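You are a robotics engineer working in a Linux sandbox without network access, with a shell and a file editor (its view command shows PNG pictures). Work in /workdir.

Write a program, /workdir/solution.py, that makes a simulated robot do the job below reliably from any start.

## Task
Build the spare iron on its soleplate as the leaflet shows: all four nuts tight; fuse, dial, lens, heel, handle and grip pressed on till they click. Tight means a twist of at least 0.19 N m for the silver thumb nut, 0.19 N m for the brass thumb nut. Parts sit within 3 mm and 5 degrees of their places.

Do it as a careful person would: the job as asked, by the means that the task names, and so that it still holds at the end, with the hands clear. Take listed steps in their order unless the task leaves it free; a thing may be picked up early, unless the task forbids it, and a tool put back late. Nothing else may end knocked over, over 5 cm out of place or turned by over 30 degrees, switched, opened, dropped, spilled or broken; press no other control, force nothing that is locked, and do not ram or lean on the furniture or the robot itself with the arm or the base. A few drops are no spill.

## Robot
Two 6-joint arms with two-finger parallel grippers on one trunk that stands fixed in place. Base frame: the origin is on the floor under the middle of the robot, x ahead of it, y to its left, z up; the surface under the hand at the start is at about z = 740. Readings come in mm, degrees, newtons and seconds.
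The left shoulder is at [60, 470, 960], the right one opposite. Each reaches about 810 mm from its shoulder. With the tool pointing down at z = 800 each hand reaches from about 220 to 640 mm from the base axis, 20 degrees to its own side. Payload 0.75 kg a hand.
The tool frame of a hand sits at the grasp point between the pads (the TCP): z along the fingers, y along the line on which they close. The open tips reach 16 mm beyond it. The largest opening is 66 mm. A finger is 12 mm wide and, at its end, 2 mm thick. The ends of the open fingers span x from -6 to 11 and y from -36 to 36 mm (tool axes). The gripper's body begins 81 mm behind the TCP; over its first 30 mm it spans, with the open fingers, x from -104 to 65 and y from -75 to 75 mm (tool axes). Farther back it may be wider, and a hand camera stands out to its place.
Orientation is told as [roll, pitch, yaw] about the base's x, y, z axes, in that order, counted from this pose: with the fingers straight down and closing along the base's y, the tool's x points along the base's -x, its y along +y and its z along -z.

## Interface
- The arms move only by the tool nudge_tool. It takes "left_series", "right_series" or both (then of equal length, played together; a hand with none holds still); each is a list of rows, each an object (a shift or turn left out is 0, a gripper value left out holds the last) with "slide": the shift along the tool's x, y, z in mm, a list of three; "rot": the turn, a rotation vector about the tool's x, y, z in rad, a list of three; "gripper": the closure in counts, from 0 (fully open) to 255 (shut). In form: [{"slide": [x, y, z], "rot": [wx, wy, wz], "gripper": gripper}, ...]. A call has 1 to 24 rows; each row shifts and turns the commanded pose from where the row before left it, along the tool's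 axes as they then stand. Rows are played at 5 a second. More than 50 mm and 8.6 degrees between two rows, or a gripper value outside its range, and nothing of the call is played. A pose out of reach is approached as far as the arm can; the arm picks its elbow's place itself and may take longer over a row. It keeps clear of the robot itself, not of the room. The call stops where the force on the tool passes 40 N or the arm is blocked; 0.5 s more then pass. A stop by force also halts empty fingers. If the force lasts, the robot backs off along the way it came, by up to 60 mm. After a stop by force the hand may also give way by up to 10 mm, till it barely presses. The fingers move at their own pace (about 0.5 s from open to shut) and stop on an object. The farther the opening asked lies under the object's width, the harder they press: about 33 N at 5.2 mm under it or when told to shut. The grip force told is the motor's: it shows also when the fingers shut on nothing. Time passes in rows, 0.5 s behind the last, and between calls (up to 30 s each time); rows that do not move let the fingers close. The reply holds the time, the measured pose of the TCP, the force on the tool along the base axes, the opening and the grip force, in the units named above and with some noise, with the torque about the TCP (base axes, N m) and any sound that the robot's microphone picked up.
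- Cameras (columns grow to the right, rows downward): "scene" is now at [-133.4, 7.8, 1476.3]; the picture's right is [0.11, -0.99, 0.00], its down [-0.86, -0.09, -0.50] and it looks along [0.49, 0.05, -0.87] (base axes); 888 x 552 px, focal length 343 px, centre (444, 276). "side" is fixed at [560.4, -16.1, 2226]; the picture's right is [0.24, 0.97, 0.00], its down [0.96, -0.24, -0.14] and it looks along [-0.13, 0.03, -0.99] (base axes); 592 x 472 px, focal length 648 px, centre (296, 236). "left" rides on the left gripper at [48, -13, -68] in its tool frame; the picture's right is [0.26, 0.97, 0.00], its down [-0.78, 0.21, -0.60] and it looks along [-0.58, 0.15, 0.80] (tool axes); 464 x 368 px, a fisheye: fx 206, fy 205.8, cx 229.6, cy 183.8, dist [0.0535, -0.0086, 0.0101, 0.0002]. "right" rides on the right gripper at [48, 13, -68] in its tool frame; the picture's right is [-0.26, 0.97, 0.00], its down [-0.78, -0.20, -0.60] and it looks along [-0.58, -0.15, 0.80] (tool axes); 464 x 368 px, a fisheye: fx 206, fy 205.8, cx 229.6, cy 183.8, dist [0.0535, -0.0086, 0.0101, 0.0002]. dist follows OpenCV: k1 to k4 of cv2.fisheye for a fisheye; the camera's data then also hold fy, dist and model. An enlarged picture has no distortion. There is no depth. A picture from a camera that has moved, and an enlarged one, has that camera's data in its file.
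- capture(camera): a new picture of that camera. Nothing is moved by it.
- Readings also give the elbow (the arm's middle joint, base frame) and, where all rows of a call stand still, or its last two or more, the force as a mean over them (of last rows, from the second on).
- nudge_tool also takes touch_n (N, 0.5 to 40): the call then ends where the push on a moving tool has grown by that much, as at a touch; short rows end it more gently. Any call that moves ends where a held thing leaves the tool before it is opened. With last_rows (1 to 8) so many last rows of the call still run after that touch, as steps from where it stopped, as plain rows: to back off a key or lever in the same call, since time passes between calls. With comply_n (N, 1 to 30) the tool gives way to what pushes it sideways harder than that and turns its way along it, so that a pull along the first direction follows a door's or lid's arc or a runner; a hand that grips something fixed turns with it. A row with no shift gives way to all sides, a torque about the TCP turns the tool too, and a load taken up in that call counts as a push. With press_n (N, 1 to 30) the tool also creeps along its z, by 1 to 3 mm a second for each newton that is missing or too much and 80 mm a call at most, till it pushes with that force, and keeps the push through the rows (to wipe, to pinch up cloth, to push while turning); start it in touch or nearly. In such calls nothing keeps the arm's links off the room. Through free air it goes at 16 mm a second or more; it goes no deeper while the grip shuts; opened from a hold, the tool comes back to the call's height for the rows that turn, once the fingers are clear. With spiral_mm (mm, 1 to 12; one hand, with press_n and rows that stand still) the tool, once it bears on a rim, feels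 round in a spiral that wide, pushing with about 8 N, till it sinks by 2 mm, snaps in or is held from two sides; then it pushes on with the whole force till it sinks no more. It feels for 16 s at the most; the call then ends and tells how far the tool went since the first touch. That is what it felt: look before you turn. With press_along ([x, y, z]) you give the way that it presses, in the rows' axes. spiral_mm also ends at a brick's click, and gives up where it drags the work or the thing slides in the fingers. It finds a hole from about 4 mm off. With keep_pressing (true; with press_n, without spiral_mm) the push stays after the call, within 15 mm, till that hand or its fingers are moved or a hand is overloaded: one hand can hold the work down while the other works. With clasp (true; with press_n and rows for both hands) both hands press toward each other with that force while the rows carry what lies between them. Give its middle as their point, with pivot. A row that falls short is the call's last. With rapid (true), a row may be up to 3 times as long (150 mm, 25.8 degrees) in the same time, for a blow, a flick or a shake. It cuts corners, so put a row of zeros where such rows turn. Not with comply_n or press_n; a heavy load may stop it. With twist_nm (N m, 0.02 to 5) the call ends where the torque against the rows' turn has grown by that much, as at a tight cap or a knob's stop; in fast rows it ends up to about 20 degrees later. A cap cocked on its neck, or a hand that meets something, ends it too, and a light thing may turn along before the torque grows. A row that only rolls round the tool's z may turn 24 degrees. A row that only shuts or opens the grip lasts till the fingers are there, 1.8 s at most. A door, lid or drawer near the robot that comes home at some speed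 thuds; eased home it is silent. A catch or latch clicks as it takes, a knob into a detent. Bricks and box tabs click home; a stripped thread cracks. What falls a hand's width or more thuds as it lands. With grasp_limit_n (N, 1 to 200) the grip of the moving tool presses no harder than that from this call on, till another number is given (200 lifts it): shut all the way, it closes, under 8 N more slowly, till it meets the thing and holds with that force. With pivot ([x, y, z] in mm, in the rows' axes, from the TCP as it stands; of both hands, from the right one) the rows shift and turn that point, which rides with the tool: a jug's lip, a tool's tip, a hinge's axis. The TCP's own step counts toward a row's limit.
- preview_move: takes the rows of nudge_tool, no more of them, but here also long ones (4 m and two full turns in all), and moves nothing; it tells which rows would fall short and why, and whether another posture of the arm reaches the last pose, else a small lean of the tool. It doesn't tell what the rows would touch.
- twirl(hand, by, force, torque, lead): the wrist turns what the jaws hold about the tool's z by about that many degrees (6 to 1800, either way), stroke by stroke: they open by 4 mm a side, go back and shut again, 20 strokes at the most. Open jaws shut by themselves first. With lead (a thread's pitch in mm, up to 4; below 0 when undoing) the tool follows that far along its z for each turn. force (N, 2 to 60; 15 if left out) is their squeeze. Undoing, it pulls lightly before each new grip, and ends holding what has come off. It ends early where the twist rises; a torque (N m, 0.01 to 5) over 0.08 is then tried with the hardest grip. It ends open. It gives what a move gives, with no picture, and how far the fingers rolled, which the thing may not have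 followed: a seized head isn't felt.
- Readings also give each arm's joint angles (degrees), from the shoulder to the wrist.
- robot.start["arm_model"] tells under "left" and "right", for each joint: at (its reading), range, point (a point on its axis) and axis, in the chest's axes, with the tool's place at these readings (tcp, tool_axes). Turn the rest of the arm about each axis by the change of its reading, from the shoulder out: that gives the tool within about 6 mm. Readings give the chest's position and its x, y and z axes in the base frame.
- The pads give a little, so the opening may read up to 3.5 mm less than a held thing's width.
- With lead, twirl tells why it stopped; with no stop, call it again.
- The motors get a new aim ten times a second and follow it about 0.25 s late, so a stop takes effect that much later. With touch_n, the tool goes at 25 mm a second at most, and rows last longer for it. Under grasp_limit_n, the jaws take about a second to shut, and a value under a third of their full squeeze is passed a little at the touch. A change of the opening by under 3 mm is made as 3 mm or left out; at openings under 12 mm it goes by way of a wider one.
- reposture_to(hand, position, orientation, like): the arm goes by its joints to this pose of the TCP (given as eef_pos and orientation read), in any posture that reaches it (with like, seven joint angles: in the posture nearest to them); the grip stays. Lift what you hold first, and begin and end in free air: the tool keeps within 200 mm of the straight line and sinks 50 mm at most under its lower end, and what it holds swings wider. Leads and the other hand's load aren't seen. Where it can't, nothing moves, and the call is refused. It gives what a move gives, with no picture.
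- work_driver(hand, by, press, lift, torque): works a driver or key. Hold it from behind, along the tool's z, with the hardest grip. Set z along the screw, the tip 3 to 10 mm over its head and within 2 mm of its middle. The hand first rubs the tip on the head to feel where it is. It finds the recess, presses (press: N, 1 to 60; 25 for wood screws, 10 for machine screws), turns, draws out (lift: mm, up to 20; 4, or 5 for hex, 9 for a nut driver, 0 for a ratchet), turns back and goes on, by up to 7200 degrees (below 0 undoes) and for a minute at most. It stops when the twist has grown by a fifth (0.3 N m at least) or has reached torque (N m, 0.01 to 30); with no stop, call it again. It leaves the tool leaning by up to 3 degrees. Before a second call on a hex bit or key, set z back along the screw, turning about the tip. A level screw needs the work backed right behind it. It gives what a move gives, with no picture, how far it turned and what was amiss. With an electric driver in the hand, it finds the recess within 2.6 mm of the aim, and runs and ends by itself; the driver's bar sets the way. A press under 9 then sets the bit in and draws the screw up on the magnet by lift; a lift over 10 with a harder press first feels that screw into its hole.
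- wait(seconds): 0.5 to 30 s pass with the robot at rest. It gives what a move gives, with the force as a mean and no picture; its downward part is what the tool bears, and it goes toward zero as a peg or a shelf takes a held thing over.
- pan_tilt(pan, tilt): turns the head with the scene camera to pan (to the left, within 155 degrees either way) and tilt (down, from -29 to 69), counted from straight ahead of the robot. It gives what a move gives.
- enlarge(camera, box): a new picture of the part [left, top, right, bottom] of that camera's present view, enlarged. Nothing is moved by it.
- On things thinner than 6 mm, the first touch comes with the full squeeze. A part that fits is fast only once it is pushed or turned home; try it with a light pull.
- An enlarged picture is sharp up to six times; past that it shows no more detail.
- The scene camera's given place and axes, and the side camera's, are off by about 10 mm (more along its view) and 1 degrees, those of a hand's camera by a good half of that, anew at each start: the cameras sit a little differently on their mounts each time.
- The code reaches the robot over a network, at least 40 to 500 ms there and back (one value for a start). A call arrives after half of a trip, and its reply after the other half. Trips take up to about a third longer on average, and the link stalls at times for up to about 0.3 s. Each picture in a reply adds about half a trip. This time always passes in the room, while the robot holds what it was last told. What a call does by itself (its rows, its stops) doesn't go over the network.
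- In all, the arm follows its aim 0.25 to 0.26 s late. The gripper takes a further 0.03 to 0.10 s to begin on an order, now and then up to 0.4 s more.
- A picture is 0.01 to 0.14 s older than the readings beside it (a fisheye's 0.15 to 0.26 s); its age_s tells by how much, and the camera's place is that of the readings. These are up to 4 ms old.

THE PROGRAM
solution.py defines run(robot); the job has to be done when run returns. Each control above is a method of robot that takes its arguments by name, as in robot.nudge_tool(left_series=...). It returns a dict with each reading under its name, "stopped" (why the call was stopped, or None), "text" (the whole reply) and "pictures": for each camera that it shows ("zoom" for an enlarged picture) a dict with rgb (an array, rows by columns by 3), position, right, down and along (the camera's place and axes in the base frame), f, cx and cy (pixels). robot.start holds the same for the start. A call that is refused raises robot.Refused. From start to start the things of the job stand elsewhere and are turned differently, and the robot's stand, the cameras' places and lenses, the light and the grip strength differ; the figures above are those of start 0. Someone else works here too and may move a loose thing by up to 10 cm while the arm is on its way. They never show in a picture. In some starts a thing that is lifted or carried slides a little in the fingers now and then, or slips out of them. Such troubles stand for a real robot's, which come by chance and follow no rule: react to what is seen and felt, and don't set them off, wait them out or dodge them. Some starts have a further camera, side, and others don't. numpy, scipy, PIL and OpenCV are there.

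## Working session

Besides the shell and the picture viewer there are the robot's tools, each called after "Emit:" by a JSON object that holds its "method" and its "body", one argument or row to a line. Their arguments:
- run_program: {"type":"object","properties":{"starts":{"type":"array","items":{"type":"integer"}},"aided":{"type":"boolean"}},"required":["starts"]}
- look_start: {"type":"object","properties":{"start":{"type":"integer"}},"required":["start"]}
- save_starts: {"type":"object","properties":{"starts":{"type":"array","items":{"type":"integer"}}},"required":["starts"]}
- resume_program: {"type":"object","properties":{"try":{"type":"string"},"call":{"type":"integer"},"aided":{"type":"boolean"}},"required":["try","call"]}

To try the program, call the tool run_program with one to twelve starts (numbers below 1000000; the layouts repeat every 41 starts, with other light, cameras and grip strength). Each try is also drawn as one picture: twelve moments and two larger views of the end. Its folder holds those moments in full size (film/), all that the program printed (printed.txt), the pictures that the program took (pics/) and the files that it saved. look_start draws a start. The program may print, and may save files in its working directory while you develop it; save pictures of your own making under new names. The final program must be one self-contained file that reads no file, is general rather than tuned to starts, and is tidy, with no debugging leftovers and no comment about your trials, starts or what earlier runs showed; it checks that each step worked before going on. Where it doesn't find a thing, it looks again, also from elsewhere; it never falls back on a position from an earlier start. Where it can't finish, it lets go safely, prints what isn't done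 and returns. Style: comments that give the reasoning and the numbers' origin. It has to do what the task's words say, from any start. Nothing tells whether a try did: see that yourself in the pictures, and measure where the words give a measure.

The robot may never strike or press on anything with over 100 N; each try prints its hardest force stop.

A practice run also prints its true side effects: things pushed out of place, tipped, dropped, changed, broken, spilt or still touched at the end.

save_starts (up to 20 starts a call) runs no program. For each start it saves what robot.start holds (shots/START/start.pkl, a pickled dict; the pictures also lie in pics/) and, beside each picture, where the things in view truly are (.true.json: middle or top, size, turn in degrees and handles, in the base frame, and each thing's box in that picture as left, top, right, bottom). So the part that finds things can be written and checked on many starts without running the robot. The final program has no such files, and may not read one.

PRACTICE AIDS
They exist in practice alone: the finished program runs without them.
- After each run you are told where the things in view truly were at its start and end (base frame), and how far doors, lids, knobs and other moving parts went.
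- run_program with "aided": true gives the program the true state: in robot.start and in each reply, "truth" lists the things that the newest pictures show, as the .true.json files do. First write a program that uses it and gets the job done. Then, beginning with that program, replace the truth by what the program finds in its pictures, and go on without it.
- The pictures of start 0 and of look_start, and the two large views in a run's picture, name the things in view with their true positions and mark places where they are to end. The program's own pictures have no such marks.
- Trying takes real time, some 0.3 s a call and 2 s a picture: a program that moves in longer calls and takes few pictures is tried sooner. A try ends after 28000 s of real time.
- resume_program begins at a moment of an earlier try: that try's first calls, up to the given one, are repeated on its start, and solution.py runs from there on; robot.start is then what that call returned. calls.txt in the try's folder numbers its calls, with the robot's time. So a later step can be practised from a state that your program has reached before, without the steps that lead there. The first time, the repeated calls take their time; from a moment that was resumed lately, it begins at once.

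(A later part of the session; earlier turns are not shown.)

```bash
cd /workdir && cat src/60_survey.py; cat dev/dry.py dev/plans.py dev/e15.py dev/ed.py dev/note.py
```

```text
# ---------------------------------------------------------------------------------------------------------------------
# Finding the parts
# ---------------------------------------------------------------------------------------------------------------------

def plan_view(views, low, high, scale=1.7):
    """Joins views taken from one place into a picture that looks straight down, at scale pixels to a mm of table."""
    eye = views[0].T[:3, 3]
    xs, ys = np.arange(low[0], high[0], 1 / scale), np.arange(high[1], low[1], -1 / scale)
    rgb, seen = np.zeros((len(ys), len(xs), 3), np.uint8), np.zeros((len(ys), len(xs)), bool)
    for top in range(0, len(ys), 100):
        X, Y = np.meshgrid(xs, ys[top:top + 100])
        # The views differ only in what they crop and enlarge. They fade out toward their borders, hiding the seams.
        P = apply(inv(views[0].T), np.dstack([X, Y, 0 * X]))
        total, weights = 0, 1e-6
        for view in views:
            p = view.pixels(P).astype(np.float32)
            fade = np.clip(np.minimum(p, view.size - 1 - p).min(2, keepdims=True) / 40, 0, 1)
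            total, weights = total + fade * cv2.remap(view.rgb, p, None, cv2.INTER_CUBIC), weights + fade
        rgb[top:top + 100], seen[top:top + 100] = np.rint(total / weights), weights[..., 0] > 0.1
    joined = View({"rgb": rgb, "position": eye, "right": (1, 0, 0), "down": (0, -1, 0), "along": (0, 0, -1), "f": scale * eye[2],
                   "cx": (eye[0] - xs[0]) * scale + 0.5, "cy": (ys[0] - eye[1]) * scale + 0.5}, views[0].gains)
    joined.seen = seen
    return joined


def spot_evidence(views, kind, T, screens):
    """Adds up how much darker than their surroundings a part's spots are. Each that is not counts against."""
    evidence = 0.0
    for view, (spot, radius) in itertools.product(views, kind.spots):
        S = T @ spot
        if S[:3, 2] @ unit(view.T[:3, 3] - S[:3, 3]) > 0.2 and not screened(view, apply(inv(view.T), [S[:3, 3]]), screens)[0]:
            inner, outer = (view.colours(view.project(apply(S, ring(circle(r, n=12), 0)))[None])[0]
                            for r in (0.55 * radius, 1.3 * radius + 1))
            inner, outer = np.percentile(inner, 25, axis=0), np.median(outer, 0)  # light may fall into one side of a hole
            evidence += np.clip(((outer - inner) / (outer + 15)).max(), 0, 0.4) / 0.2 - 1
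    return evidence


def tell_apart(views, kind, found, screens, loyalty=0.0):
    """Chooses by the part's spots between a fitted pose and its doubles. Where no spot shows, loyalty speaks for the
    pose as it was, and after that most parts stand upright."""
    fits = []
    for double in sorted(kind.doubles, key=lambda D: -spot_evidence(views, kind, found.T @ D, screens))[:4]:
        other = fit(views, kind.shape, found.T @ double, doubt(1.5, 3), screens, (4, 3))
        other.evidence = spot_evidence(views, kind, other.T, screens)
        liking = 0.5 * (other.T[2, 2] > 0.7) + loyalty * np.allclose(double, np.eye(4))
        fits.append((0.3 * other.merit + other.evidence + liking, other))
    return max(fits, key=lambda pair: pair[0])[1] if fits else found


class Part:
    """A part at pose T, as seen from a place. Near an edge of the ground it may be tilted, and higher or lower along
    the line of sight."""

    def __init__(self, kind, T, ground, eye):
        self.kind, self.name, self.shape, self.T = kind, kind.name, kind.shape, T
        self.doubt = doubt((2.5, 2.5, 0.7), (2, 2, 6))
        if not ground.is_flat(self.points(), 8):
            sight = np.append(4 * unit(eye - self.middle()), np.zeros(3))
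            self.doubt = doubt((2.5, 2.5, 1), 7) + np.outer(sight, sight)
        self.fitted = False  # whether it is on its guides
        self.examined = False  # whether a hand's camera has seen it
        self.studied = False  # whether it is known on which side its holes are

    def points(self):
        return apply(self.T, self.shape.points)

    def middle(self):
        return apply(self.T, self.shape.middle)


class Trial:
    """Fits parts to a view without knowing how they lie."""
    SURE, LIKELY = 0.55, 0.36  # shares of a part's edges; chance fits reach about 0.3

    def __init__(self, view, scene, screens):
        self.view, self.scene, self.screens = view, scene, list(screens)

    def seated(self, shape, T):
        """Slides a pose along the line of sight to the lowest place at which the part does not sink into the ground."""
        points, ground = apply(T, shape.cloud(shape.radius // 12 + 2)), self.scene.ground
        ray = apply(T, shape.middle) - self.view.T[:3, 3]
        rise = -points[:, 2].min()
        for _ in range(24):
            moved = points + ray * rise / ray[2]
            sunk = (ground.bottom(moved, 2) - moved[:, 2]).max()
            if sunk < 0.3:
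                break
            rise += min(sunk, 4)
        return shift(ray * rise / ray[2]) @ T

    def poses_at(self, kind, at, tilt):
        """Poses worth trying at a point: each way to lie at each heading, or upright and tilted to eight sides."""
        shape = kind.shape
        leans = [turn(rad(angle) * np.array([math.cos(a), math.sin(a), 0])) for a in np.arange(8) * math.pi / 4
                 for angle in ((14,) if shape.radius > 25 else (20, 38))] if tilt else [np.eye(4)]
        for rest in kind.rests[:1] if tilt else kind.rests:
            spun = (kind.round or len(kind.doubles) > 4) and abs(rest[2, 2]) > 0.99
            stride = (10 if shape.radius > 40 else 15) * (2 if tilt else 1)
            for heading, lean in itertools.product([0] if spun else range(0, 360, stride), leans):
                yield self.seated(shape, shift(at) @ lean @ rot_z(rad(heading)) @ pose(rest[:3, :3]) @ shift(-shape.middle))
        post = self.scene.boards[1] @ shift(HEEL_POST)
        if kind.name == "heel" and angle_between(post[:3, 3] - self.view.T[:3, 3], at - self.view.T[:3, 3]) < 60 / self.distance(at):
            yield from (post @ rot_z(rad(heading)) for heading in range(0, 360, 10))

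    def distance(self, at):
        return np.linalg.norm(at - self.view.T[:3, 3])

    def best_of(self, shape, poses):
        """Slides each pose's outline over the view, and fits the eight that lie best."""
        view, tried = self.view, []
        for T in poses:
            edges, middle = Edges(view, shape, T, self.screens[:1], 140), apply(T, shape.middle)
            per_mm = view.f[0] / (middle - view.T[:3, 3]).dot(view.T[:3, 2])
            large = shape.radius * per_mm > 60
            if len(edges) > 15:
                for score, slid in edges.best_shifts((0.6 * shape.radius + 6) * per_mm, *((3.0, 2) if large else (1.5, 1)), keep=2):
                    tried.append((score, large, shift(view.on_level(view.project(middle) + slid, middle[2]) - middle) @ T))
        fits = [fit([view], shape, T, doubt((4, 4, 1), 8), self.screens, (9, 5, 3) if large else (4, 3))
                for _, large, T in sorted(tried, key=lambda entry: -entry[0])[:8]]
        for found in fits:
            found.merit += 0.4 * (found.T[2, 2] > 0.7)  # most parts stand upright
        return max(fits, key=lambda candidate: candidate.merit, default=Fit(np.eye(4)))

    def try_at(self, kind, at, thorough=False):
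        """The best fit of a kind of part near a point. A small part on uneven ground is also tried tilted."""
        view, shape = self.view, kind.shape
        best = self.best_of(shape, self.poses_at(kind, at, False))
        uneven = not self.scene.ground.is_flat(apply(best.T, shape.points), 3)
        if uneven and (thorough or best.support > self.LIKELY and shape.radius < 25):
            best = max(best, self.best_of(shape, self.poses_at(kind, at, True)), key=lambda candidate: candidate.merit)
        if best.support > self.LIKELY and shape.radius > 40:  # it may have locked onto the wrong edge of a thin wall
            found = locate([view], shape, self.seated(shape, best.T), doubt((2, 2, 1), 2), self.screens, 3, 0.8)
            best = max(best, found, key=lambda candidate: candidate.support)
        return tell_apart([view], kind, best, self.screens) if best.support > self.LIKELY else best


class Search(Trial):
    """Looks for parts in a plan view: their outlines are tried where their paint stands out from the ground."""
    SHRINK = 2

    def __init__(self, view, scene, blinds=()):
        super().__init__(view, scene, [*blinds, *scene.screens()])
        self.per_mm = view.f[0] / view.T[2, 3] / self.SHRINK
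        self.colours = np.ascontiguousarray(view.smooth[::self.SHRINK, ::self.SHRINK])
        top, jig, wood, self.taken = np.zeros((4, *self.colours.shape[:2]), np.float32)
        self.cover(top, box(*TABLE, -1, 0), np.eye(4), 1, 0)
        top = cv2.erode(top * view.seen[::self.SHRINK, ::self.SHRINK], np.ones((7, 7)))
        self.cover(jig, STAND, np.eye(4), 1)
        for shape, T in zip(BOARDS + RACKS, scene.boards * 2):
            self.cover(wood, shape, T, 1, 0)
        for shape, T in [(LEAFLET, scene.leaflet), *((part.shape, part.T) for part in scene.parts), *blinds]:
            self.cover(self.taken, shape, T, 1, 8 if shape is LEAFLET else 2)
        # The edges of the furniture and of known parts must not speak for another part.
        view.novel = cv2.erode(view.seen.astype(np.float32), np.ones((9, 9)))
        view.novel *= cv2.resize(1 - 0.8 * cv2.erode(self.taken, np.ones((5, 5))), view.size.tolist())
        for shape, T in (*zip(BOARDS + RACKS + PEGS, scene.boards * 3), (STAND, np.eye(4)), (box(*TABLE, -25, 0), np.eye(4))):
            for p in Edges(view, shape, T, count=3000).p:
                cv2.circle(view.novel, np.rint(p).astype(int), 3, 0.3, -1)
        # On a board, whatever is not wood stands out. On the bare table it takes a tint, a lighter grey, or sharp
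        # edges that run in several directions, unlike those of a shadow.
        grey, tint = self.colours.mean(2), np.linalg.norm(chroma(self.colours), axis=2)
        bare = top * (1 - jig) * (1 - wood) * (1 - self.taken) * (tint < 0.06) + 1e-4
        size = (int(45 * self.per_mm),) * 2
        lighter = grey * cv2.blur(bare, size) / cv2.blur((grey + 1) * bare, size) - 1
        self.odd = np.maximum.reduce([tint / 0.05 - 1, lighter / 0.08 - 1, self.corners(grey)]).clip(0, 1)
        self.odd = np.where(wood > 0, 1 - self.like(WOOD, 0.5), self.odd) * top * (1 - 0.6 * jig) * (1 - self.taken)

    def corners(self, grey):
        """From 0 to 0.7, how strongly edges that stand out from the picture's grain run in several directions."""
        detail = np.log(grey + 20) - np.log(cv2.GaussianBlur(grey, (0, 0), 1.5) + 20)
        gx, gy = (cv2.Sobel(detail, cv2.CV_32F, dx, 1 - dx, scale=0.125) for dx in (1, 0))
        power = gx * gx + gy * gy + 1e-12
        grain = cv2.medianBlur((np.sqrt(power) * 5000).clip(0, 255).astype(np.uint8), 51) / np.float32(5000)
        strength = (np.sqrt(power) / (0.003 + 2.5 * grain) - 1).clip(0, 1)
        strength *= (self.view.novel[::self.SHRINK, ::self.SHRINK] == 1) * (1 - self.taken)
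        whole, c, s = (cv2.GaussianBlur(strength * a, (0, 0), 5 * self.per_mm)
                       for a in (1, (gx * gx - gy * gy) / power, 2 * gx * gy / power))
        return np.minimum(4 * (whole - np.hypot(c, s)), 0.7)

    def like(self, paint, strict):
        return likeness(self.colours, (np.array(paint) * (1, 1, strict, 1, 1)).astype(np.float32))

    def cover(self, image, shape, T, value, grow=2):
        """Fills a shape's silhouette, and so many pixels round it, in one of the shrunk images."""
        corners = np.rint(self.view.project(apply(T, shape.triangles)) / self.SHRINK).clip(-3e4, 3e4).astype(np.int32)
        for triangle in corners:
            cv2.fillConvexPoly(image, triangle, value)
        cv2.polylines(image, list(corners), True, value, 2 * grow + 1)

    def leads(self, kind, count):
        """Points at which a part of this kind may lie, the likeliest first."""
        paint = kind.shape.paints[0]
        like = self.like(paint, 0.4 if paint[2] < 0.2 else 0.7) * self.odd
        radius = kind.shape.radius * self.per_mm
        score = cv2.GaussianBlur(like, (0, 0), 0.4 * radius) - 0.5 * cv2.blur(like, (int(4 * radius),) * 2)
        for _ in range(count):
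            y, x = np.unravel_index(score.argmax(), score.shape)
            if score[y, x] < 0.03:
                return
            yield self.view.on_level(np.array([x, y], float) * self.SHRINK, 15)
            cv2.circle(score, (int(x), int(y)), int(min(radius + 9 * self.per_mm, 40 * self.per_mm)), -1, -1)

    def filling(self, kind, T):
        """How much of a part's silhouette stands out from the ground, and is not taken by another part."""
        x, y = np.rint(self.view.project(apply(T, kind.shape.cloud(4.0))) / self.SHRINK).astype(int).T
        return self.odd[y.clip(0, len(self.odd) - 1), x.clip(0, self.odd.shape[1] - 1)].mean()

    def accept(self, kind, found):
        part = Part(kind, self.seated(kind.shape, found.T), self.scene.ground, self.view.T[:3, 3])
        part.found = found; part.fill = self.filling(kind, found.T)  # DEV
        self.scene.parts.append(part)
        self.screens.append((part.shape, part.T))
        self.cover(self.odd, part.shape, part.T, 0)

    def find(self, kinds):
        """Looks for a part of each of the kinds, and returns the kinds of those that it did not find.

        Plain cases are settled first, beginning with large and colourful parts, for bits of which the others could be
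        taken. That leaves fewer leads for the rest, which are then tried tilted too, and of those the best fits win.
        """
        left, fits = sorted(kinds, key=lambda kind: (kind.shape.paints[0, 2] < 0.2, -kind.shape.radius)), []
        for thorough in (False, True):
            for kind in dict.fromkeys(left):
                for at in self.leads(kind, 4 + left.count(kind)):
                    found = self.try_at(kind, at, thorough)
                    if found.support > self.SURE and self.filling(kind, found.T) > 0.3:
                        self.accept(kind, found)
                        left.remove(kind)
                        if kind not in left:
                            break
                    elif found.support > self.LIKELY and not self.scene.refuted(kind, found.T):
                        fits.append((kind, found))
        for kind, found in sorted(fits, key=lambda pair: -pair[1].support * min(self.filling(pair[0], pair[1].T), 0.5)):
            if kind in left and self.filling(kind, found.T) > 0.15:
                self.accept(kind, found)
                left.remove(kind)
        return left


class Scene:
    """What stands where on the table."""
    WHOLE = np.array([-610, -240]), np.array([610, 390])

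    def __init__(self, head):
        self.head, self.parts, self.forgotten = head, [], []
        self.boards = [np.eye(4), np.eye(4)]
        self.bench = self.leaflet = self.ground = self.fixed = None

    def survey(self, kinds):
        """Brings the map up to date, and looks for one more part of each of the kinds. Returns those not found."""
        view, boards, eye = self.overview(*self.WHOLE), self.boards, self.head.wide.T
        self.place_furniture(view)
        unsure = []
        for part in self.loose():
            side = int(part.middle()[0] > 0)
            moves = self.boards[side] @ inv(boards[side]), self.head.wide.T @ inv(eye)  # with its board, or with the table
            supports = [fit([view], part.shape, move @ part.T, doubt(1, 2), self.screens(part), (4, 3)).support for move in moves]
            part.T = moves[np.argmax(supports)] @ part.T
            unsure += [part] * (max(supports) < 0.45)
        self.parts = [part for part in self.parts if part not in unsure]
        left = Search(view, self).find([*kinds, *(part.kind for part in unsure)])
        note("survey", "", [part.name for part in unsure], [kind.name for kind in left], *(six(T)[:2] for T in self.boards))
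        for part in unsure:  # a part that can't be made out is taken to be where it was, till a hand has a look
            if part.kind in left:
                left.remove(part.kind)
                self.parts.append(part)
        return left

    def place_furniture(self, view):
        """The jig and the boards are loose. Each is fitted to the picture, and then the camera to all of them."""
        for _ in range(3):
            jig, *boards = (locate([view], shape, T, doubt((8, 8, 0.01), (0.001, 0.001, 2)), self.screens(), 6, 0.6).T
                            for shape, T in zip((STAND, *BOARDS), (np.eye(4), *self.boards)))
            self.boards = [inv(jig) @ T for T in boards]
            self.bench = sum((shape.moved(T) for shape, T in zip(BOARDS, self.boards)), STAND)
            found = fit([view], self.bench, jig, doubt(4, 0.4), self.screens(), count=1500)
            view.T, self.head.wide.T = inv(found.T) @ view.T, inv(found.T) @ self.head.wide.T
        leaflets = [shift(0, 182, 0) @ rot_z(rad(heading)) for heading in range(-9, 10, 3)]
        for stray in ((30, 12, 0.1), (2, 2, 0.1)):  # its printed frame, 8 mm inside its edge, can be taken for that edge
            self.leaflet = max((locate([self.head.wide, view], LEAFLET, T, doubt(stray, (0.1, 0.1, 2)), tries=1, enough=0.6)
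                                for T in leaflets), key=lambda candidate: candidate.support).T
            leaflets = [self.leaflet @ shift(x, y, 0) for x in (-8, 0, 8) for y in (-5, 0, 5)]
        self.map_heights()

    def map_heights(self):
        """ground is what parts can lie on, and fixed is all that stays where it is."""
        self.ground = Room([(STAND, np.eye(4)), *zip(BOARDS + RACKS, self.boards * 2),
                            *((part.shape, part.T) for part in self.parts if part.fitted)])
        self.fixed = Room([(TRAYS, np.eye(4)), (LEAFLET, self.leaflet), *zip(PEGS, self.boards)], self.ground)

    def overview(self, low, high):
        """A plan view of a part of the table, from enlarged tiles of the head camera's picture."""
        wide, width = self.head.wide, 160  # 5.5 times enlarged
        grid = np.dstack(np.meshgrid(*np.linspace(low, high, 40).T, [0])).reshape(-1, 3)
        p = np.clip(wide.project(grid), 0, wide.size)
        tile = wide.size * width / wide.size[0]
        tiles = []
        for y in spread_over(p[:, 1], tile[1]):
            row = p[abs(p[:, 1] - y) < tile[1] / 2 + 3]
            tiles += [self.head.enlarge(np.array([x, y]), width) for x in spread_over(row[:, 0], tile[0])]
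        return plan_view(tiles, low, high)

    def loose(self):
        return [part for part in self.parts if not part.fitted]

    def forget(self, part):
        self.parts.remove(part)
        self.forgotten.append(part)

    def refuted(self, kind, T):
        """Whether such a part has already been sought there in vain."""
        return any(part.kind is kind and np.linalg.norm(part.middle() - apply(T, kind.shape.middle)) < 6 for part in self.forgotten)

    def room(self, *without):
        return Room([(part.shape, part.T) for part in self.parts if part not in without], self.fixed)

    def screens(self, without=None):
        return [(part.shape, part.T) for part in self.parts if part is not without] + list(zip(RACKS, self.boards))


def spread_over(values, width, overlap=6):
    """The middles of as few overlapping stretches of that width as cover the values."""
    low, high = values.min(), values.max()
    count = math.ceil((high - low - overlap) / (width - overlap))
    return np.linspace(low + width / 2, high - width / 2, count) if count > 1 else [(low + high) / 2]
# kinematic dry run: perfect perception, no contacts
exec(open('/workdir/dev/dv.py').read())
import traceback
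VERB=os.environ.get('V')
OUT=[]
def note(tag,who,*a):
    if a and isinstance(a[0],Fit): return
    l='t%.0f %s %s %s'%(R.clock,tag,getattr(who,'name',who),' '.join(('%.1f'%x if isinstance(x,(float,np.floating)) else str(np.round(x)) if isinstance(x,np.ndarray) else str(x)) for x in a))
    OUT.append((tag,who,a,l))
    if VERB: print(l)
class Fake:
    class Refused(Exception): pass
    def __init__(s):
        s.start=pickle.load(open('/workdir/shots/0/start.pkl','rb')); s.clock=0; s.r=dict(s.start); s.calls=0; s.low=1
    def reply(s,a,stopped=None):
        q=a.aim-Arm.lag(a.aim,a.moving); T=a.shoulder@forward(q)
        s.r[a.side+'_eef_pos']=T[:3,3]; s.r[a.side+'_orientation']=Rotation.from_matrix(T[:3,:3]@DOWN).as_euler('xyz',degrees=True)
        s.r['stopped']=stopped; s.r['text']='snap'; s.calls+=1; return dict(s.r)
    def nudge_tool(s,**k):
        side='left' if 'left_series' in k else 'right'; a=J.arms[side=='right']; rows=k[side+'_series']; s.clock+=len(rows)*.2+.8
        if 'gripper' in rows[0]:
            g=rows[0]['gripper']; s.r[side+'_width']=66*(1-g/255) if g<255 else s.width; s.clock+=.5
        return s.reply(a)
    def reposture_to(s,hand,**k):
        s.clock+=1.5; return s.reply(J.arms[hand=='right'])
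_pl=Arm.place_by_joints
def pl(self,aim,**k): self.aim=aim; _pl(self,aim,**k)
Arm.place_by_joints=pl
Arm.zoom=lambda s,*a:None
_follow=Arm.follow
class DJ(Job):
    def views_of(s,*a): R.clock+=2; return []
    def examine(s,part): R.clock+=2; part.examined=True; return True
    def check_hold(s,*a,**k): s.held.T=s.active.tool()@s.in_hand
    def find_home(s,step,views): return step.home
    def look_round(s,kind=None,near=None):
        if kind: raise SystemError('look_for')
        return True
    def pick(s,part,route): R.width=route.grasp.width; return Job.pick(s,part,route)
    def release(s):
        p=s.held; Job.release(s)
        if p.fitted: p.T=shift(0,0,7 if s.step.pitch else 0)@s.step.home
    def strokes(s,poses,height,pitch):
        t,_=Job.strokes(s,poses,height,pitch); return t,2*(height-t*pitch<0)
    def go(s,goal,opening=None):
        arm=s.active; load=None if s.held is None else apply(s.in_hand,s.held.shape.cloud(5.0)); room=s.scene.room(s.held)
        def fol(path,*a,**k):
            P=arm.tool(np.array([blendq for i in range(len(path)-1) for blendq in np.linspace(path[i],path[i+1],4)])) if len(path)>1 else arm.tool(np.array(path))
            g=room.hand_gap(P,arm.width if opening is None else opening,2).min(); gl=99 if load is None else room.gap(P,load,2).min()
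            if min(g,gl)<2: note('CLOSE',getattr(s,'step',''),float(g),float(gl))
            return _follow(arm,path,*a,**k)
        arm.follow=fol
        try: Job.go(s,goal,opening)
        finally: del arm.follow
def setup(s):
    global R,J
    R=Fake(); J=DJ(R); parts,boards,leaf,base=pickle.load(open('/workdir/dev/sv_%s.pkl'%s,'rb'))
    sc=J.scene; sc.boards=boards; sc.leaflet=leaf; sc.map_heights()
    sc.parts=[Part(KINDS[n],T,sc.ground,np.array([0,-600,700])) for n,T in parts]; J.scene=sc
    for a in J.arms: a.start_up(); a.base=base; a.mount=camtool(a.side)
    return J
if __name__=='__main__':
  for s in sys.argv[1:]:
    J=setup(s); t0=time.time(); res=[]
    for st in J.steps:
        OUT.clear(); J.step=st
        try: J.do(st)
        except (Trouble,SystemError) as e:
            res.append('%s FAIL(%s)'%(st.name,[l for t,w,a,l in OUT if t=='TROUBLE'][:1])); J.held=None
            p=st.part or [p for p in J.scene.forgotten if p.kind is st.kind][0]; st.part=p; p.T=st.home; p.fitted=True
            if p not in J.scene.parts: J.scene.parts.append(p)
            continue
        n=sum(t=='width' for t,w,a,l in OUT); cost=[a[0] for t,w,a,l in OUT if t=='route' and a]
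        x=['x%d'%n]*(n>1)+['c%.1f'%cost[-1]]*int(cost[-1]>2.2)+['%s%d/%.0f'%(a[0][0],a[1],a[2]) for t,w,a,l in OUT if t=='arc']+[l.split(None,1)[1][:70] for t,w,a,l in OUT if t in('TROUBLE','CLOSE')][:2]
        if x: res.append(st.name[:6]+' '+' '.join(x))
    print(s,'jig',inv(J.arms[0].base)[:2,3].round(),'%.0fs %d calls cpu %.0f:'%(R.clock,R.calls,time.time()-t0),'; '.join(res),flush=True)
E,I,P,S,B,T,SP,F,SK,H,BR,HE,L,D,HA,G='element','insulator','pressure plate','silver nut','terminal block','thermostat','spacer','fuse','skirt','hood','brass nut','heel','lens','dial','handle','grip'
LIMIT=900
def edge_test(job):
    kind=KINDS['heel']; all_=kind.grasps; kind.grasps=[g for g in all_ if g.width>50]; _grip=Arm.grip
    try:
        for limit in (6,15,200,6):
            Arm.grip=lambda s,o,**k: _grip(s,o,**({'grasp_limit_n':limit} if o==0 else {}))
            step=[s for s in job.steps if s.name=='heel'][0]
            try:
                for _ in range(3):
                    part=[p for p in job.scene.parts if p.name=='heel'][0]
                    route=plan(part,job.arms,job.scene.room(part),[],None)
                    note('EDGE',limit,route and kind.grasps.index(route.grasp))
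                    if route is None: return
                    if job.pick(part,route): break
                else: continue
                arm=job.active
                for _ in range(3): arm.read(job.robot.wait(seconds=1.5)); note('EDGE width',limit,arm.width,arm.reply[arm.side+'_finger_force'])
                job.check_hold([arm.zoom(job.held_points())],firm=False)
                goal=shift(0,0,-30)@arm.tool(); arm.line(shift(0,0,8)@goal); arm.lower(goal); job.release(); part.doubt=doubt(3,6)
            except Trouble as e:
                note('EDGE trouble',limit,e); job.recover(step,e)
    finally:
        kind.grasps=all_; Arm.grip=_grip
        for a in job.arms: a.play([a.aim],grasp_limit_n=200)
PLANS={3:[edge_test,SK,H,HE,L],12:[edge_test,SK,H,HE,L],22:[edge_test,SK,H,HA,G],34:[edge_test,SK,H,HE,L],19:[SK,H,HE,L,HA,G],0:[SK,H,BR,BR,HA,G],8:[SK,H,BR,HE,L,HA,G],2:[E,I,P,T,B,SP,F,SK,H,HE],24:[B,SK,H,HE,L,HA,G],35:[E,I,P,T,SK,H,HE,D,HA,G]}
import fcntl,traceback,resource,contextlib
@contextlib.contextmanager
def slot(n=3):
    f=open('/tmp/slot%d.lock'%(os.getpid()%n),'w'); fcntl.flock(f,fcntl.LOCK_EX)
    try: yield
    finally: f.close()
_find=Search.find
def find_locked(s,kinds):
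    with slot(): return _find(s,kinds)
Search.find=find_locked
class Late(Exception): pass
_play=Arm.play; PLAY_LOG=open('play.txt','w') if START>=0 else None
def play_logged(s,aims,opening=None,**k):
    try: return _play(s,aims,opening,**k)
    finally:
        PLAY_LOG.write(' '.join(['%d %d %d'%(s.robot.n,s.way,len(aims))]+['%.5f'%x for x in (*aims[-1],*s.q,*s.moving,s.load,*s.reply[s.side+'_force'],*s.reply[s.side+'_torque'],s.width)])+'\n'); PLAY_LOG.flush()
Arm.play=play_logged
def run(robot):
    robot=Spy(robot); job=Job(robot); NOTE['job']=job
    plan_=PLANS.get(START,PLANS.get(None)); t0=time.process_time(); res=[]
    _do=job.do; count={}
    def do(step):
        if not count:
            for f in plan_ or ():
                if callable(f): f(job)
        count[step.name]=count.get(step.name,0)+1
        if plan_ is not None and count[step.name]>plan_.count(step.name): return
        c0=job.arms[0].reply['clock']; c0=max(a.reply['clock'] for a in job.arms); note('STEP',step)
        try: _do(step); ok='ok'
        except Trouble as e:
            ok='FAIL'; note('FAILED',step,e)
            if plan_ is None: raise
            job.recover(step,e)
        finally: res.append('%s:%s%.0f'%(step.name[:5],'' if step.done else 'FAIL',max(a.reply['clock'] for a in job.arms)-c0))
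    job.do=do
    _note=Spy.note
    def tick(r):
        _note(robot,r)
        if r.get('clock',0)>LIMIT and not NOTE.get('late'): NOTE['late']=1; raise Late()
    robot.note=tick
    for stage in (job.build,job.finish):
        try: stage()
        except (Trouble,robot.Refused,Late) as e: print('Stopped',repr(e)[:150]); note('STOP','',repr(e))
        except Exception as e: print('CRASH',repr(e)[:150]); note('CRASH','',traceback.format_exc())
    print(' '.join(res),'cpu %.0f mem %d'%(time.process_time()-t0,resource.getrusage(0).ru_maxrss/1024))
def sub(f,a,b,n=1):
    f='/workdir/src/'+f if not f.startswith('/') else f
    s=open(f).read(); assert s.count(a)>=1,(f,a); assert n==0 or s.count(a)==1,(f,'many',a); open(f,'w').write(s.replace(a,b))
def cut(f,a,b,new):
    f='/workdir/src/'+f if not f.startswith('/') else f
    s=open(f).read(); i=s.index(a); j=s.index(b,i) if b else len(s); open(f,'w').write(s[:i]+new+s[j:])
A,R,G,V,T,J,M,P='40_arm.py','50_room.py','55_grasps.py','60_survey.py','70_task.py','80_job.py','20_models.py','25_parts.py'
NOTE={'n':0,'job':None,'f':open('notes.txt','w') if 'start' in os.getcwd() else None}
def overlay(view,items,screens):
    k=200/np.percentile(view.rgb.max(2),97); img=np.clip(view.rgb*max(k,1),0,255).astype(np.uint8)
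    for sh,T in items:
        E=Edges(view,sh,T,screens,500)
        for q in np.round(E.p).astype(int): img[q[1],q[0]]=(255,0,255)
    return img
def note(tag,who,*a):
    job=NOTE['job']; arm=job.active
    head='#%d t%.0f %s %s %s'%(job.robot.n,arm.reply['clock'] if arm else 0,arm.side[0] if arm else '-',tag,getattr(who,'name',who))
    if a and isinstance(a[0],Fit):
        f,views=a[0],a[1]; shape=a[2] if len(a)>2 else who.shape; NOTE['n']+=1
        txt='[%d] sup %.2f n%d step %s %s'%(NOTE['n'],f.support,f.count,f.step[:3].round(1),np.degrees(f.step[3:]).round(1))
        img=overlay(views[0],[(shape,f.T)],[arm.blinds()] if arm else [])
        cv2.putText(img,'%d %s'%(NOTE['n'],tag),(4,14),0,.5,(255,0,0),1)
        os.makedirs('fits',exist_ok=True); cv2.imwrite('fits/%03d.jpg'%NOTE['n'],img[...,::-1],[1,92])
    else: txt=' '.join(('%.1f'%x if isinstance(x,(float,np.floating)) else str(np.round(x,1)) if isinstance(x,np.ndarray) else str(x)) for x in a)
    NOTE['f'].write(head+' '+txt+'\n'); NOTE['f'].flush()
```

```bash
cd /workdir && cat src/25_parts.py; grep -n "^def \|^class \|    def " src/10_geom.py src/20_models.py src/30_vision.py; sed -n '/^class Fit/,$p' src/30_vision.py
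```

```text
def boat(rear, tip, half_width):
    return hull(rear, tip, np.array([0.922, 1, 0.921, 0.615, 0.02]) * half_width)


def plate(thickness):
    holes = (STUDS[0], 0), (STUDS[1], 0)
    return (prism(hull(-67, 69.8, (27.9, 28.3, 27.2, 20.3, 1.2)), 0, thickness)
            + rims(4.6, thickness, *holes) + rims(4.6, 0, *holes, facing=-1))


def bored(radius, height, bore):
    return lathe([(radius, 0), (radius, height)]) + rims(bore, height, (0, 0)) + rims(bore, 0, (0, 0), facing=-1)


def arch(x, half_width, height):
    """A section of the grip: half of a superellipse."""
    a = np.linspace(0, math.pi, 13)
    return np.column_stack([x + 0 * a, half_width * np.sign(np.cos(a)) * abs(np.cos(a)) ** 0.7, height * abs(np.sin(a)) ** 0.7])


# The outline that the handle's bar and the grip share, as x, half width and the grip's height.
BAR = np.array([(-103.1, 12, 10.2), (-99.2, 17.1, 12), (-60, 17.5, 12), (-40, 16.3, 12), (-22.7, 15.4, 12), (10, 16.4, 12),
                (34.8, 16.4, 12), (43.4, 12.1, 10.1), (49, 4, 5.7)])
POCKET = rectangle(-26.5, 6.5, -19.3, 19.3), rectangle(-23.5, 3.5, -16.6, 16.6)
RIDGE = hull(-99.7, 82.9, (25, 26, 25.8, 24.1, 17.2, 0.5))
LEG = [(18.7, 0), (18.2, 13), (16.2, 20), (14.5, 28), (15.5, 42.6)]
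SCREWS = rims(2.8, 9.4, (-7, -9), (-7, 0), (-7, 9)).moved(rot_y(rad(90)))
SHAPES = {
    "element": plate(4).painted(BROWN),
    "insulator": plate(4).painted(WHITE),
    "pressure plate": (plate(8) + loft(ring(POCKET[0], 8), ring(POCKET[0], 13.6), ring(POCKET[1], 13.6),
                                       ring(POCKET[1], 8), tube=True)).painted(CHARCOAL),
    "silver nut": bored(12.35, 11, 4.3).painted(SILVER),
    "terminal block": ((box(-9, 9, -24, 24, 0, 14) + rims(3, 14, (0, -18), (0, 18))
                        + rims(3, 0, (0, -18), (0, 18), facing=-1)).painted(WHITE)
                       + (peg(2, 14, 19.7, 0, -6, 0.8) + peg(2, 14, 19.7, 0, 6, 0.8)
                          + SCREWS + SCREWS.moved(rot_z(math.pi))).painted(BRASS)),
    "thermostat": (box(-12.8, 12.8, -15.9, 15.9, 0, 15.8).painted(BLUE) + prism(circle(5.4, n=12), 15.8, 18).painted(SILVER)
                   + peg(3, 18, 41).painted(BRASS)),
    "spacer": bored(8, 17, 3.5).painted(WHITE),
    "fuse": (box(-6.85, 6.85, -11.85, 11.85, 0.1, 13.9) + rims(2.5, 0, (0, -6), (0, 6), facing=-1)).painted(RED),
    "skirt": loft(ring(boat(-101.5, 100, 52.2), 0), ring(boat(-101.1, 100.3, 51.7), 12.5), ring(boat(-99.7, 95.9, 50.45), 25),
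                  ring(boat(-95.7, 89.1, 46.45), 25), ring(boat(-95.4, 89.8, 46.6), 0), tube=True).painted(TEAL),
    "hood": (loft(ring(boat(-100.7, 95.7, 50), 0), ring(boat(-100, 90.4, 45.2), 8), ring(boat(-99.8, 87, 37), 12.4),
                  ring(boat(-99.6, 82.8, 26), 13.2), crease=50) + prism(RIDGE, 13.2, 29)
             + rims(3.55, 29, (STUDS[0], 0), (STUDS[1], 0)) + rims(4.65, 29, (-10, 0))
             + peg(4, 29, 38, -85.1) + peg(2.5, 29, 35.5, 62.3)).painted(CREAM),
    "brass nut": bored(12.35, 11, 3.3).painted(BRASS),
    "heel": (prism(mirrored([(-47.5, 45.1), (-35.2, 46.7), (15.5, 27.3), (43.3, 20.8), (49.6, 14.7)]), 20, 26.6)
             .moved(rot_y(rad(-90))) + box(-20, 11, -18, 18, 0, 9) + rims(4.5, 9, (0, 0))
             + rims(4.5, 0, (0, 0), facing=-1)).painted(TEAL),
    "lens": (lathe([(7, 0), (7, 8), (5.6, 11.9), (3.2, 13)], n=20, crease=50) + rims(3, 0, (0, 0), facing=-1)).painted(ORANGE),
    "dial": (lathe([(19.7, 0), (19.7, 12)], n=32) + rims(2, 12, (10.8, 0)) + rims(3.4, 0, (0, 0), facing=-1)
             + rims(1.1, 12, (0, -10.8), (-9.4, 0), (-12.2, 0), (-2.9, 10.8), (0, 10.8), (2.9, 10.8))).painted(CREAM),
    "handle": (prism(mirrored(BAR[:, :2]), 42.6, 50.2) + lathe(LEG, STUDS[0], 0, 16, crease=50) + lathe(LEG, STUDS[1], 0, 16, crease=50)
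               + peg(2.9, 50.2, 55.4, -66.1) + peg(2.9, 50.2, 55.4, 18.9)).painted(CREAM),
    "grip": loft(*(arch(*section) for section in BAR), crease=50).painted(TEAL),
}
# Holes and dots (a pose whose z faces out, and a radius) by which to tell poses whose outlines are alike.
SPOTS = {"fuse": [(shift(0, y, 0) @ rot_x(math.pi), 2.5) for y in (-6, 6)],
         "lens": [(rot_x(math.pi), 3)],
         "dial": [(shift(x, y, 12), 1.1) for x, y in ((0, -10.8), (-9.4, 0), (-12.2, 0), (-2.9, 10.8), (0, 10.8), (2.9, 10.8))]}
src/10_geom.py:22:def unit(v):
src/10_geom.py:27:def pose(rotation=None, at=(0, 0, 0)):
src/10_geom.py:35:def shift(x, y=None, z=None):
src/10_geom.py:39:def rotation_of(vector):
src/10_geom.py:43:def vector_of(rotation):
src/10_geom.py:47:def turn(vector, about=(0, 0, 0)):
src/10_geom.py:53:def rot_x(a):
src/10_geom.py:57:def rot_y(a):
src/10_geom.py:61:def rot_z(a):
src/10_geom.py:65:def inv(T):
src/10_geom.py:69:def apply(T, points):
src/10_geom.py:73:def six(T):
src/10_geom.py:78:def from_six(x):
src/10_geom.py:82:def lever(offset):
src/10_geom.py:89:def angle_between(a, b):
src/10_geom.py:93:def wrap(a):
src/10_geom.py:97:def blend(A, B, t):
src/10_geom.py:102:class Shape:
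src/10_geom.py:105:    def __init__(self, triangles, ends, normals, sharp, paints=None):
src/10_geom.py:113:    def __add__(self, other):
src/10_geom.py:117:    def moved(self, T):
src/10_geom.py:120:    def cloud(self, spacing):
src/10_geom.py:133:    def painted(self, paint):
src/10_geom.py:137:def loft(*rings, tube=False, crease=35):
src/10_geom.py:159:def ring(outline, z):
src/10_geom.py:164:def circle(r, x=0.0, y=0.0, n=24):
src/10_geom.py:170:def rectangle(x0, x1, y0, y1):
src/10_geom.py:174:def mirrored(half):
src/10_geom.py:179:def hull(rear, tip, half_widths, n=15):
src/10_geom.py:187:def prism(outline, z0, z1):
src/10_geom.py:191:def box(x0, x1, y0, y1, z0, z1):
src/10_geom.py:195:def lathe(profile, x=0.0, y=0.0, n=24, **kind):
src/10_geom.py:200:def peg(r, z0, z1, x=0.0, y=0.0, chamfer=0.9):
src/10_geom.py:204:def mark(outline, z, facing=1):
src/10_geom.py:211:def rims(r, z, *places, facing=1):
src/20_models.py:56:def finger(way):
src/20_models.py:58:    def span(inner, outer):
src/20_models.py:70:def fingers(width):
src/30_vision.py:7:def chroma(colours):
src/30_vision.py:12:def white_balance(rgb):
src/30_vision.py:23:def likeness(colours, paint):
src/30_vision.py:33:class View:
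src/30_vision.py:36:    def __init__(self, picture, gains=None):
src/30_vision.py:48:    def smooth(self):
src/30_vision.py:51:    def pixels(self, P):
src/30_vision.py:61:    def project(self, points):
src/30_vision.py:64:    def rays(self, pixels):
src/30_vision.py:76:    def on_level(self, pixels, z):
src/30_vision.py:81:    def inside(self, pixels, margin=3):
src/30_vision.py:87:    def colours(self, pixels):
src/30_vision.py:92:    def edge_map(self, blur, stride):
src/30_vision.py:103:def thin_edges(colours):
src/30_vision.py:116:def edge_worth(slope, brightness):
src/30_vision.py:122:def hidden(P, triangles, slack):
src/30_vision.py:141:def screened(view, P, screens):
src/30_vision.py:154:class Edges:
src/30_vision.py:160:    def __init__(self, view, shape, T, screens=(), count=300):
src/30_vision.py:194:    def __len__(self):
src/30_vision.py:197:    def scan(self, reach):
src/30_vision.py:221:    def match(self, T, width):
src/30_vision.py:229:    def slopes(self, T, about, normals=None):
src/30_vision.py:236:    def best_shifts(self, reach, blur=1.5, stride=1, keep=1):
src/30_vision.py:258:def nudged(T, step, about):
src/30_vision.py:262:def doubt(shifts, turns, axes=None):
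src/30_vision.py:269:class Fit:
src/30_vision.py:273:    def __init__(self, T, support=0.0, count=0, step=np.zeros(6), information=np.zeros((6, 6)), surprise=0.0):
src/30_vision.py:281:def fit(views, shape, T, covariance, screens=(), reaches=(8, 4, 3), count=300, prior=None):
src/30_vision.py:287:    def off_prior():
src/30_vision.py:308:def locate(views, shape, T, covariance, screens=(), tries=6, enough=0.55, count=300):
class Fit:
    """A fitted pose T, with the share of the model's edges that the picture bears out, the number of points looked at,
    the step from the prior pose and the information that the picture gave (shift of the shape's middle, turn)."""

    def __init__(self, T, support=0.0, count=0, step=np.zeros(6), information=np.zeros((6, 6)), surprise=0.0):
        self.T, self.support, self.count = T, support, count
        self.step, self.information, self.surprise = step, information, surprise
        self.evidence = 0.0  # from the part's spots, if they were looked for
        # Each point that is borne out speaks for the pose, each one that is not against it.
        self.merit = (support - 0.2) * min(count, 400) ** 0.5 - 0.04 * surprise


def fit(views, shape, T, covariance, screens=(), reaches=(8, 4, 3), count=300, prior=None):
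    """Moves a shape till its edges lie on those of the pictures. The covariance (about the shape's middle) says how
    far it is likely to be from the prior pose, which is the first guess unless given."""
    prior = T if prior is None else prior
    stiffness = np.linalg.inv(covariance)

    def off_prior():
        return np.concatenate([apply(T, shape.middle) - apply(prior, shape.middle), vector_of(T @ inv(prior))])

    for reach in reaches:
        looks = [edges.scan(reach) for edges in (Edges(view, shape, T, screens, count) for view in views) if len(edges)]
        if not looks:
            return Fit(T)
        slopes = [edges.slopes(T, apply(T, shape.middle)) for edges in looks]
        for width in np.geomspace(reach * 0.8, max(reach * 0.3, 1.0), 4):
            H, b = np.zeros((6, 6)), np.zeros(6)
            for edges, J in zip(looks, slopes):
                gap, weight = edges.match(T, width)
                weight = weight * 0.25 / max(width / 2, 1) ** 2  # neighbours share their errors: four count as one
                H += J.T @ (J * weight[:, None])
                b += J.T @ (gap * weight)
            T = nudged(T, np.linalg.solve(H + stiffness, b - stiffness @ off_prior()), apply(T, shape.middle))
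    weights = np.concatenate([edges.match(T, 2.5)[1] for edges in looks])
    step = off_prior()
    return Fit(T, float(weights.mean()), len(weights), step, H, float(step @ stiffness @ step))


def locate(views, shape, T, covariance, screens=(), tries=6, enough=0.55, count=300):
    """Like fit, for a pose too uncertain to be fitted at once: the outline is first slid over the first picture, from
    the prior pose and then from poses drawn from its covariance, till one fit is good enough."""
    view, middle, draws = views[0], apply(T, shape.middle), np.random.default_rng(0)
    best = fit(views, shape, T, covariance, screens, count=count)
    for attempt in range(tries):
        if best.support >= enough and best.surprise < 20:
            break
        guess = nudged(T, draws.multivariate_normal(np.zeros(6), covariance), middle) if attempt else T
        edges = Edges(view, shape, guess, screens, count)
        if len(edges) < 12:
            continue
        about = apply(guess, shape.middle)
        J = np.array([edges.slopes(guess, about, axis).mean(0) for axis in np.eye(2)])
        spread = J @ covariance @ J.T
        reach = min(3.5 * math.sqrt(np.trace(spread)) + 3, 160)
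        for _, slid in edges.best_shifts(reach, *((3.0, 2) if reach > 30 else (1.5, 1)), keep=2):
            start = nudged(guess, covariance @ J.T @ np.linalg.solve(spread + 0.01 * np.eye(2), slid), about)
            found = fit(views, shape, start, covariance, screens, (12, 7, 4, 3), count, prior=T)
            best = max(best, found, key=lambda candidate: candidate.merit)
    return best
```

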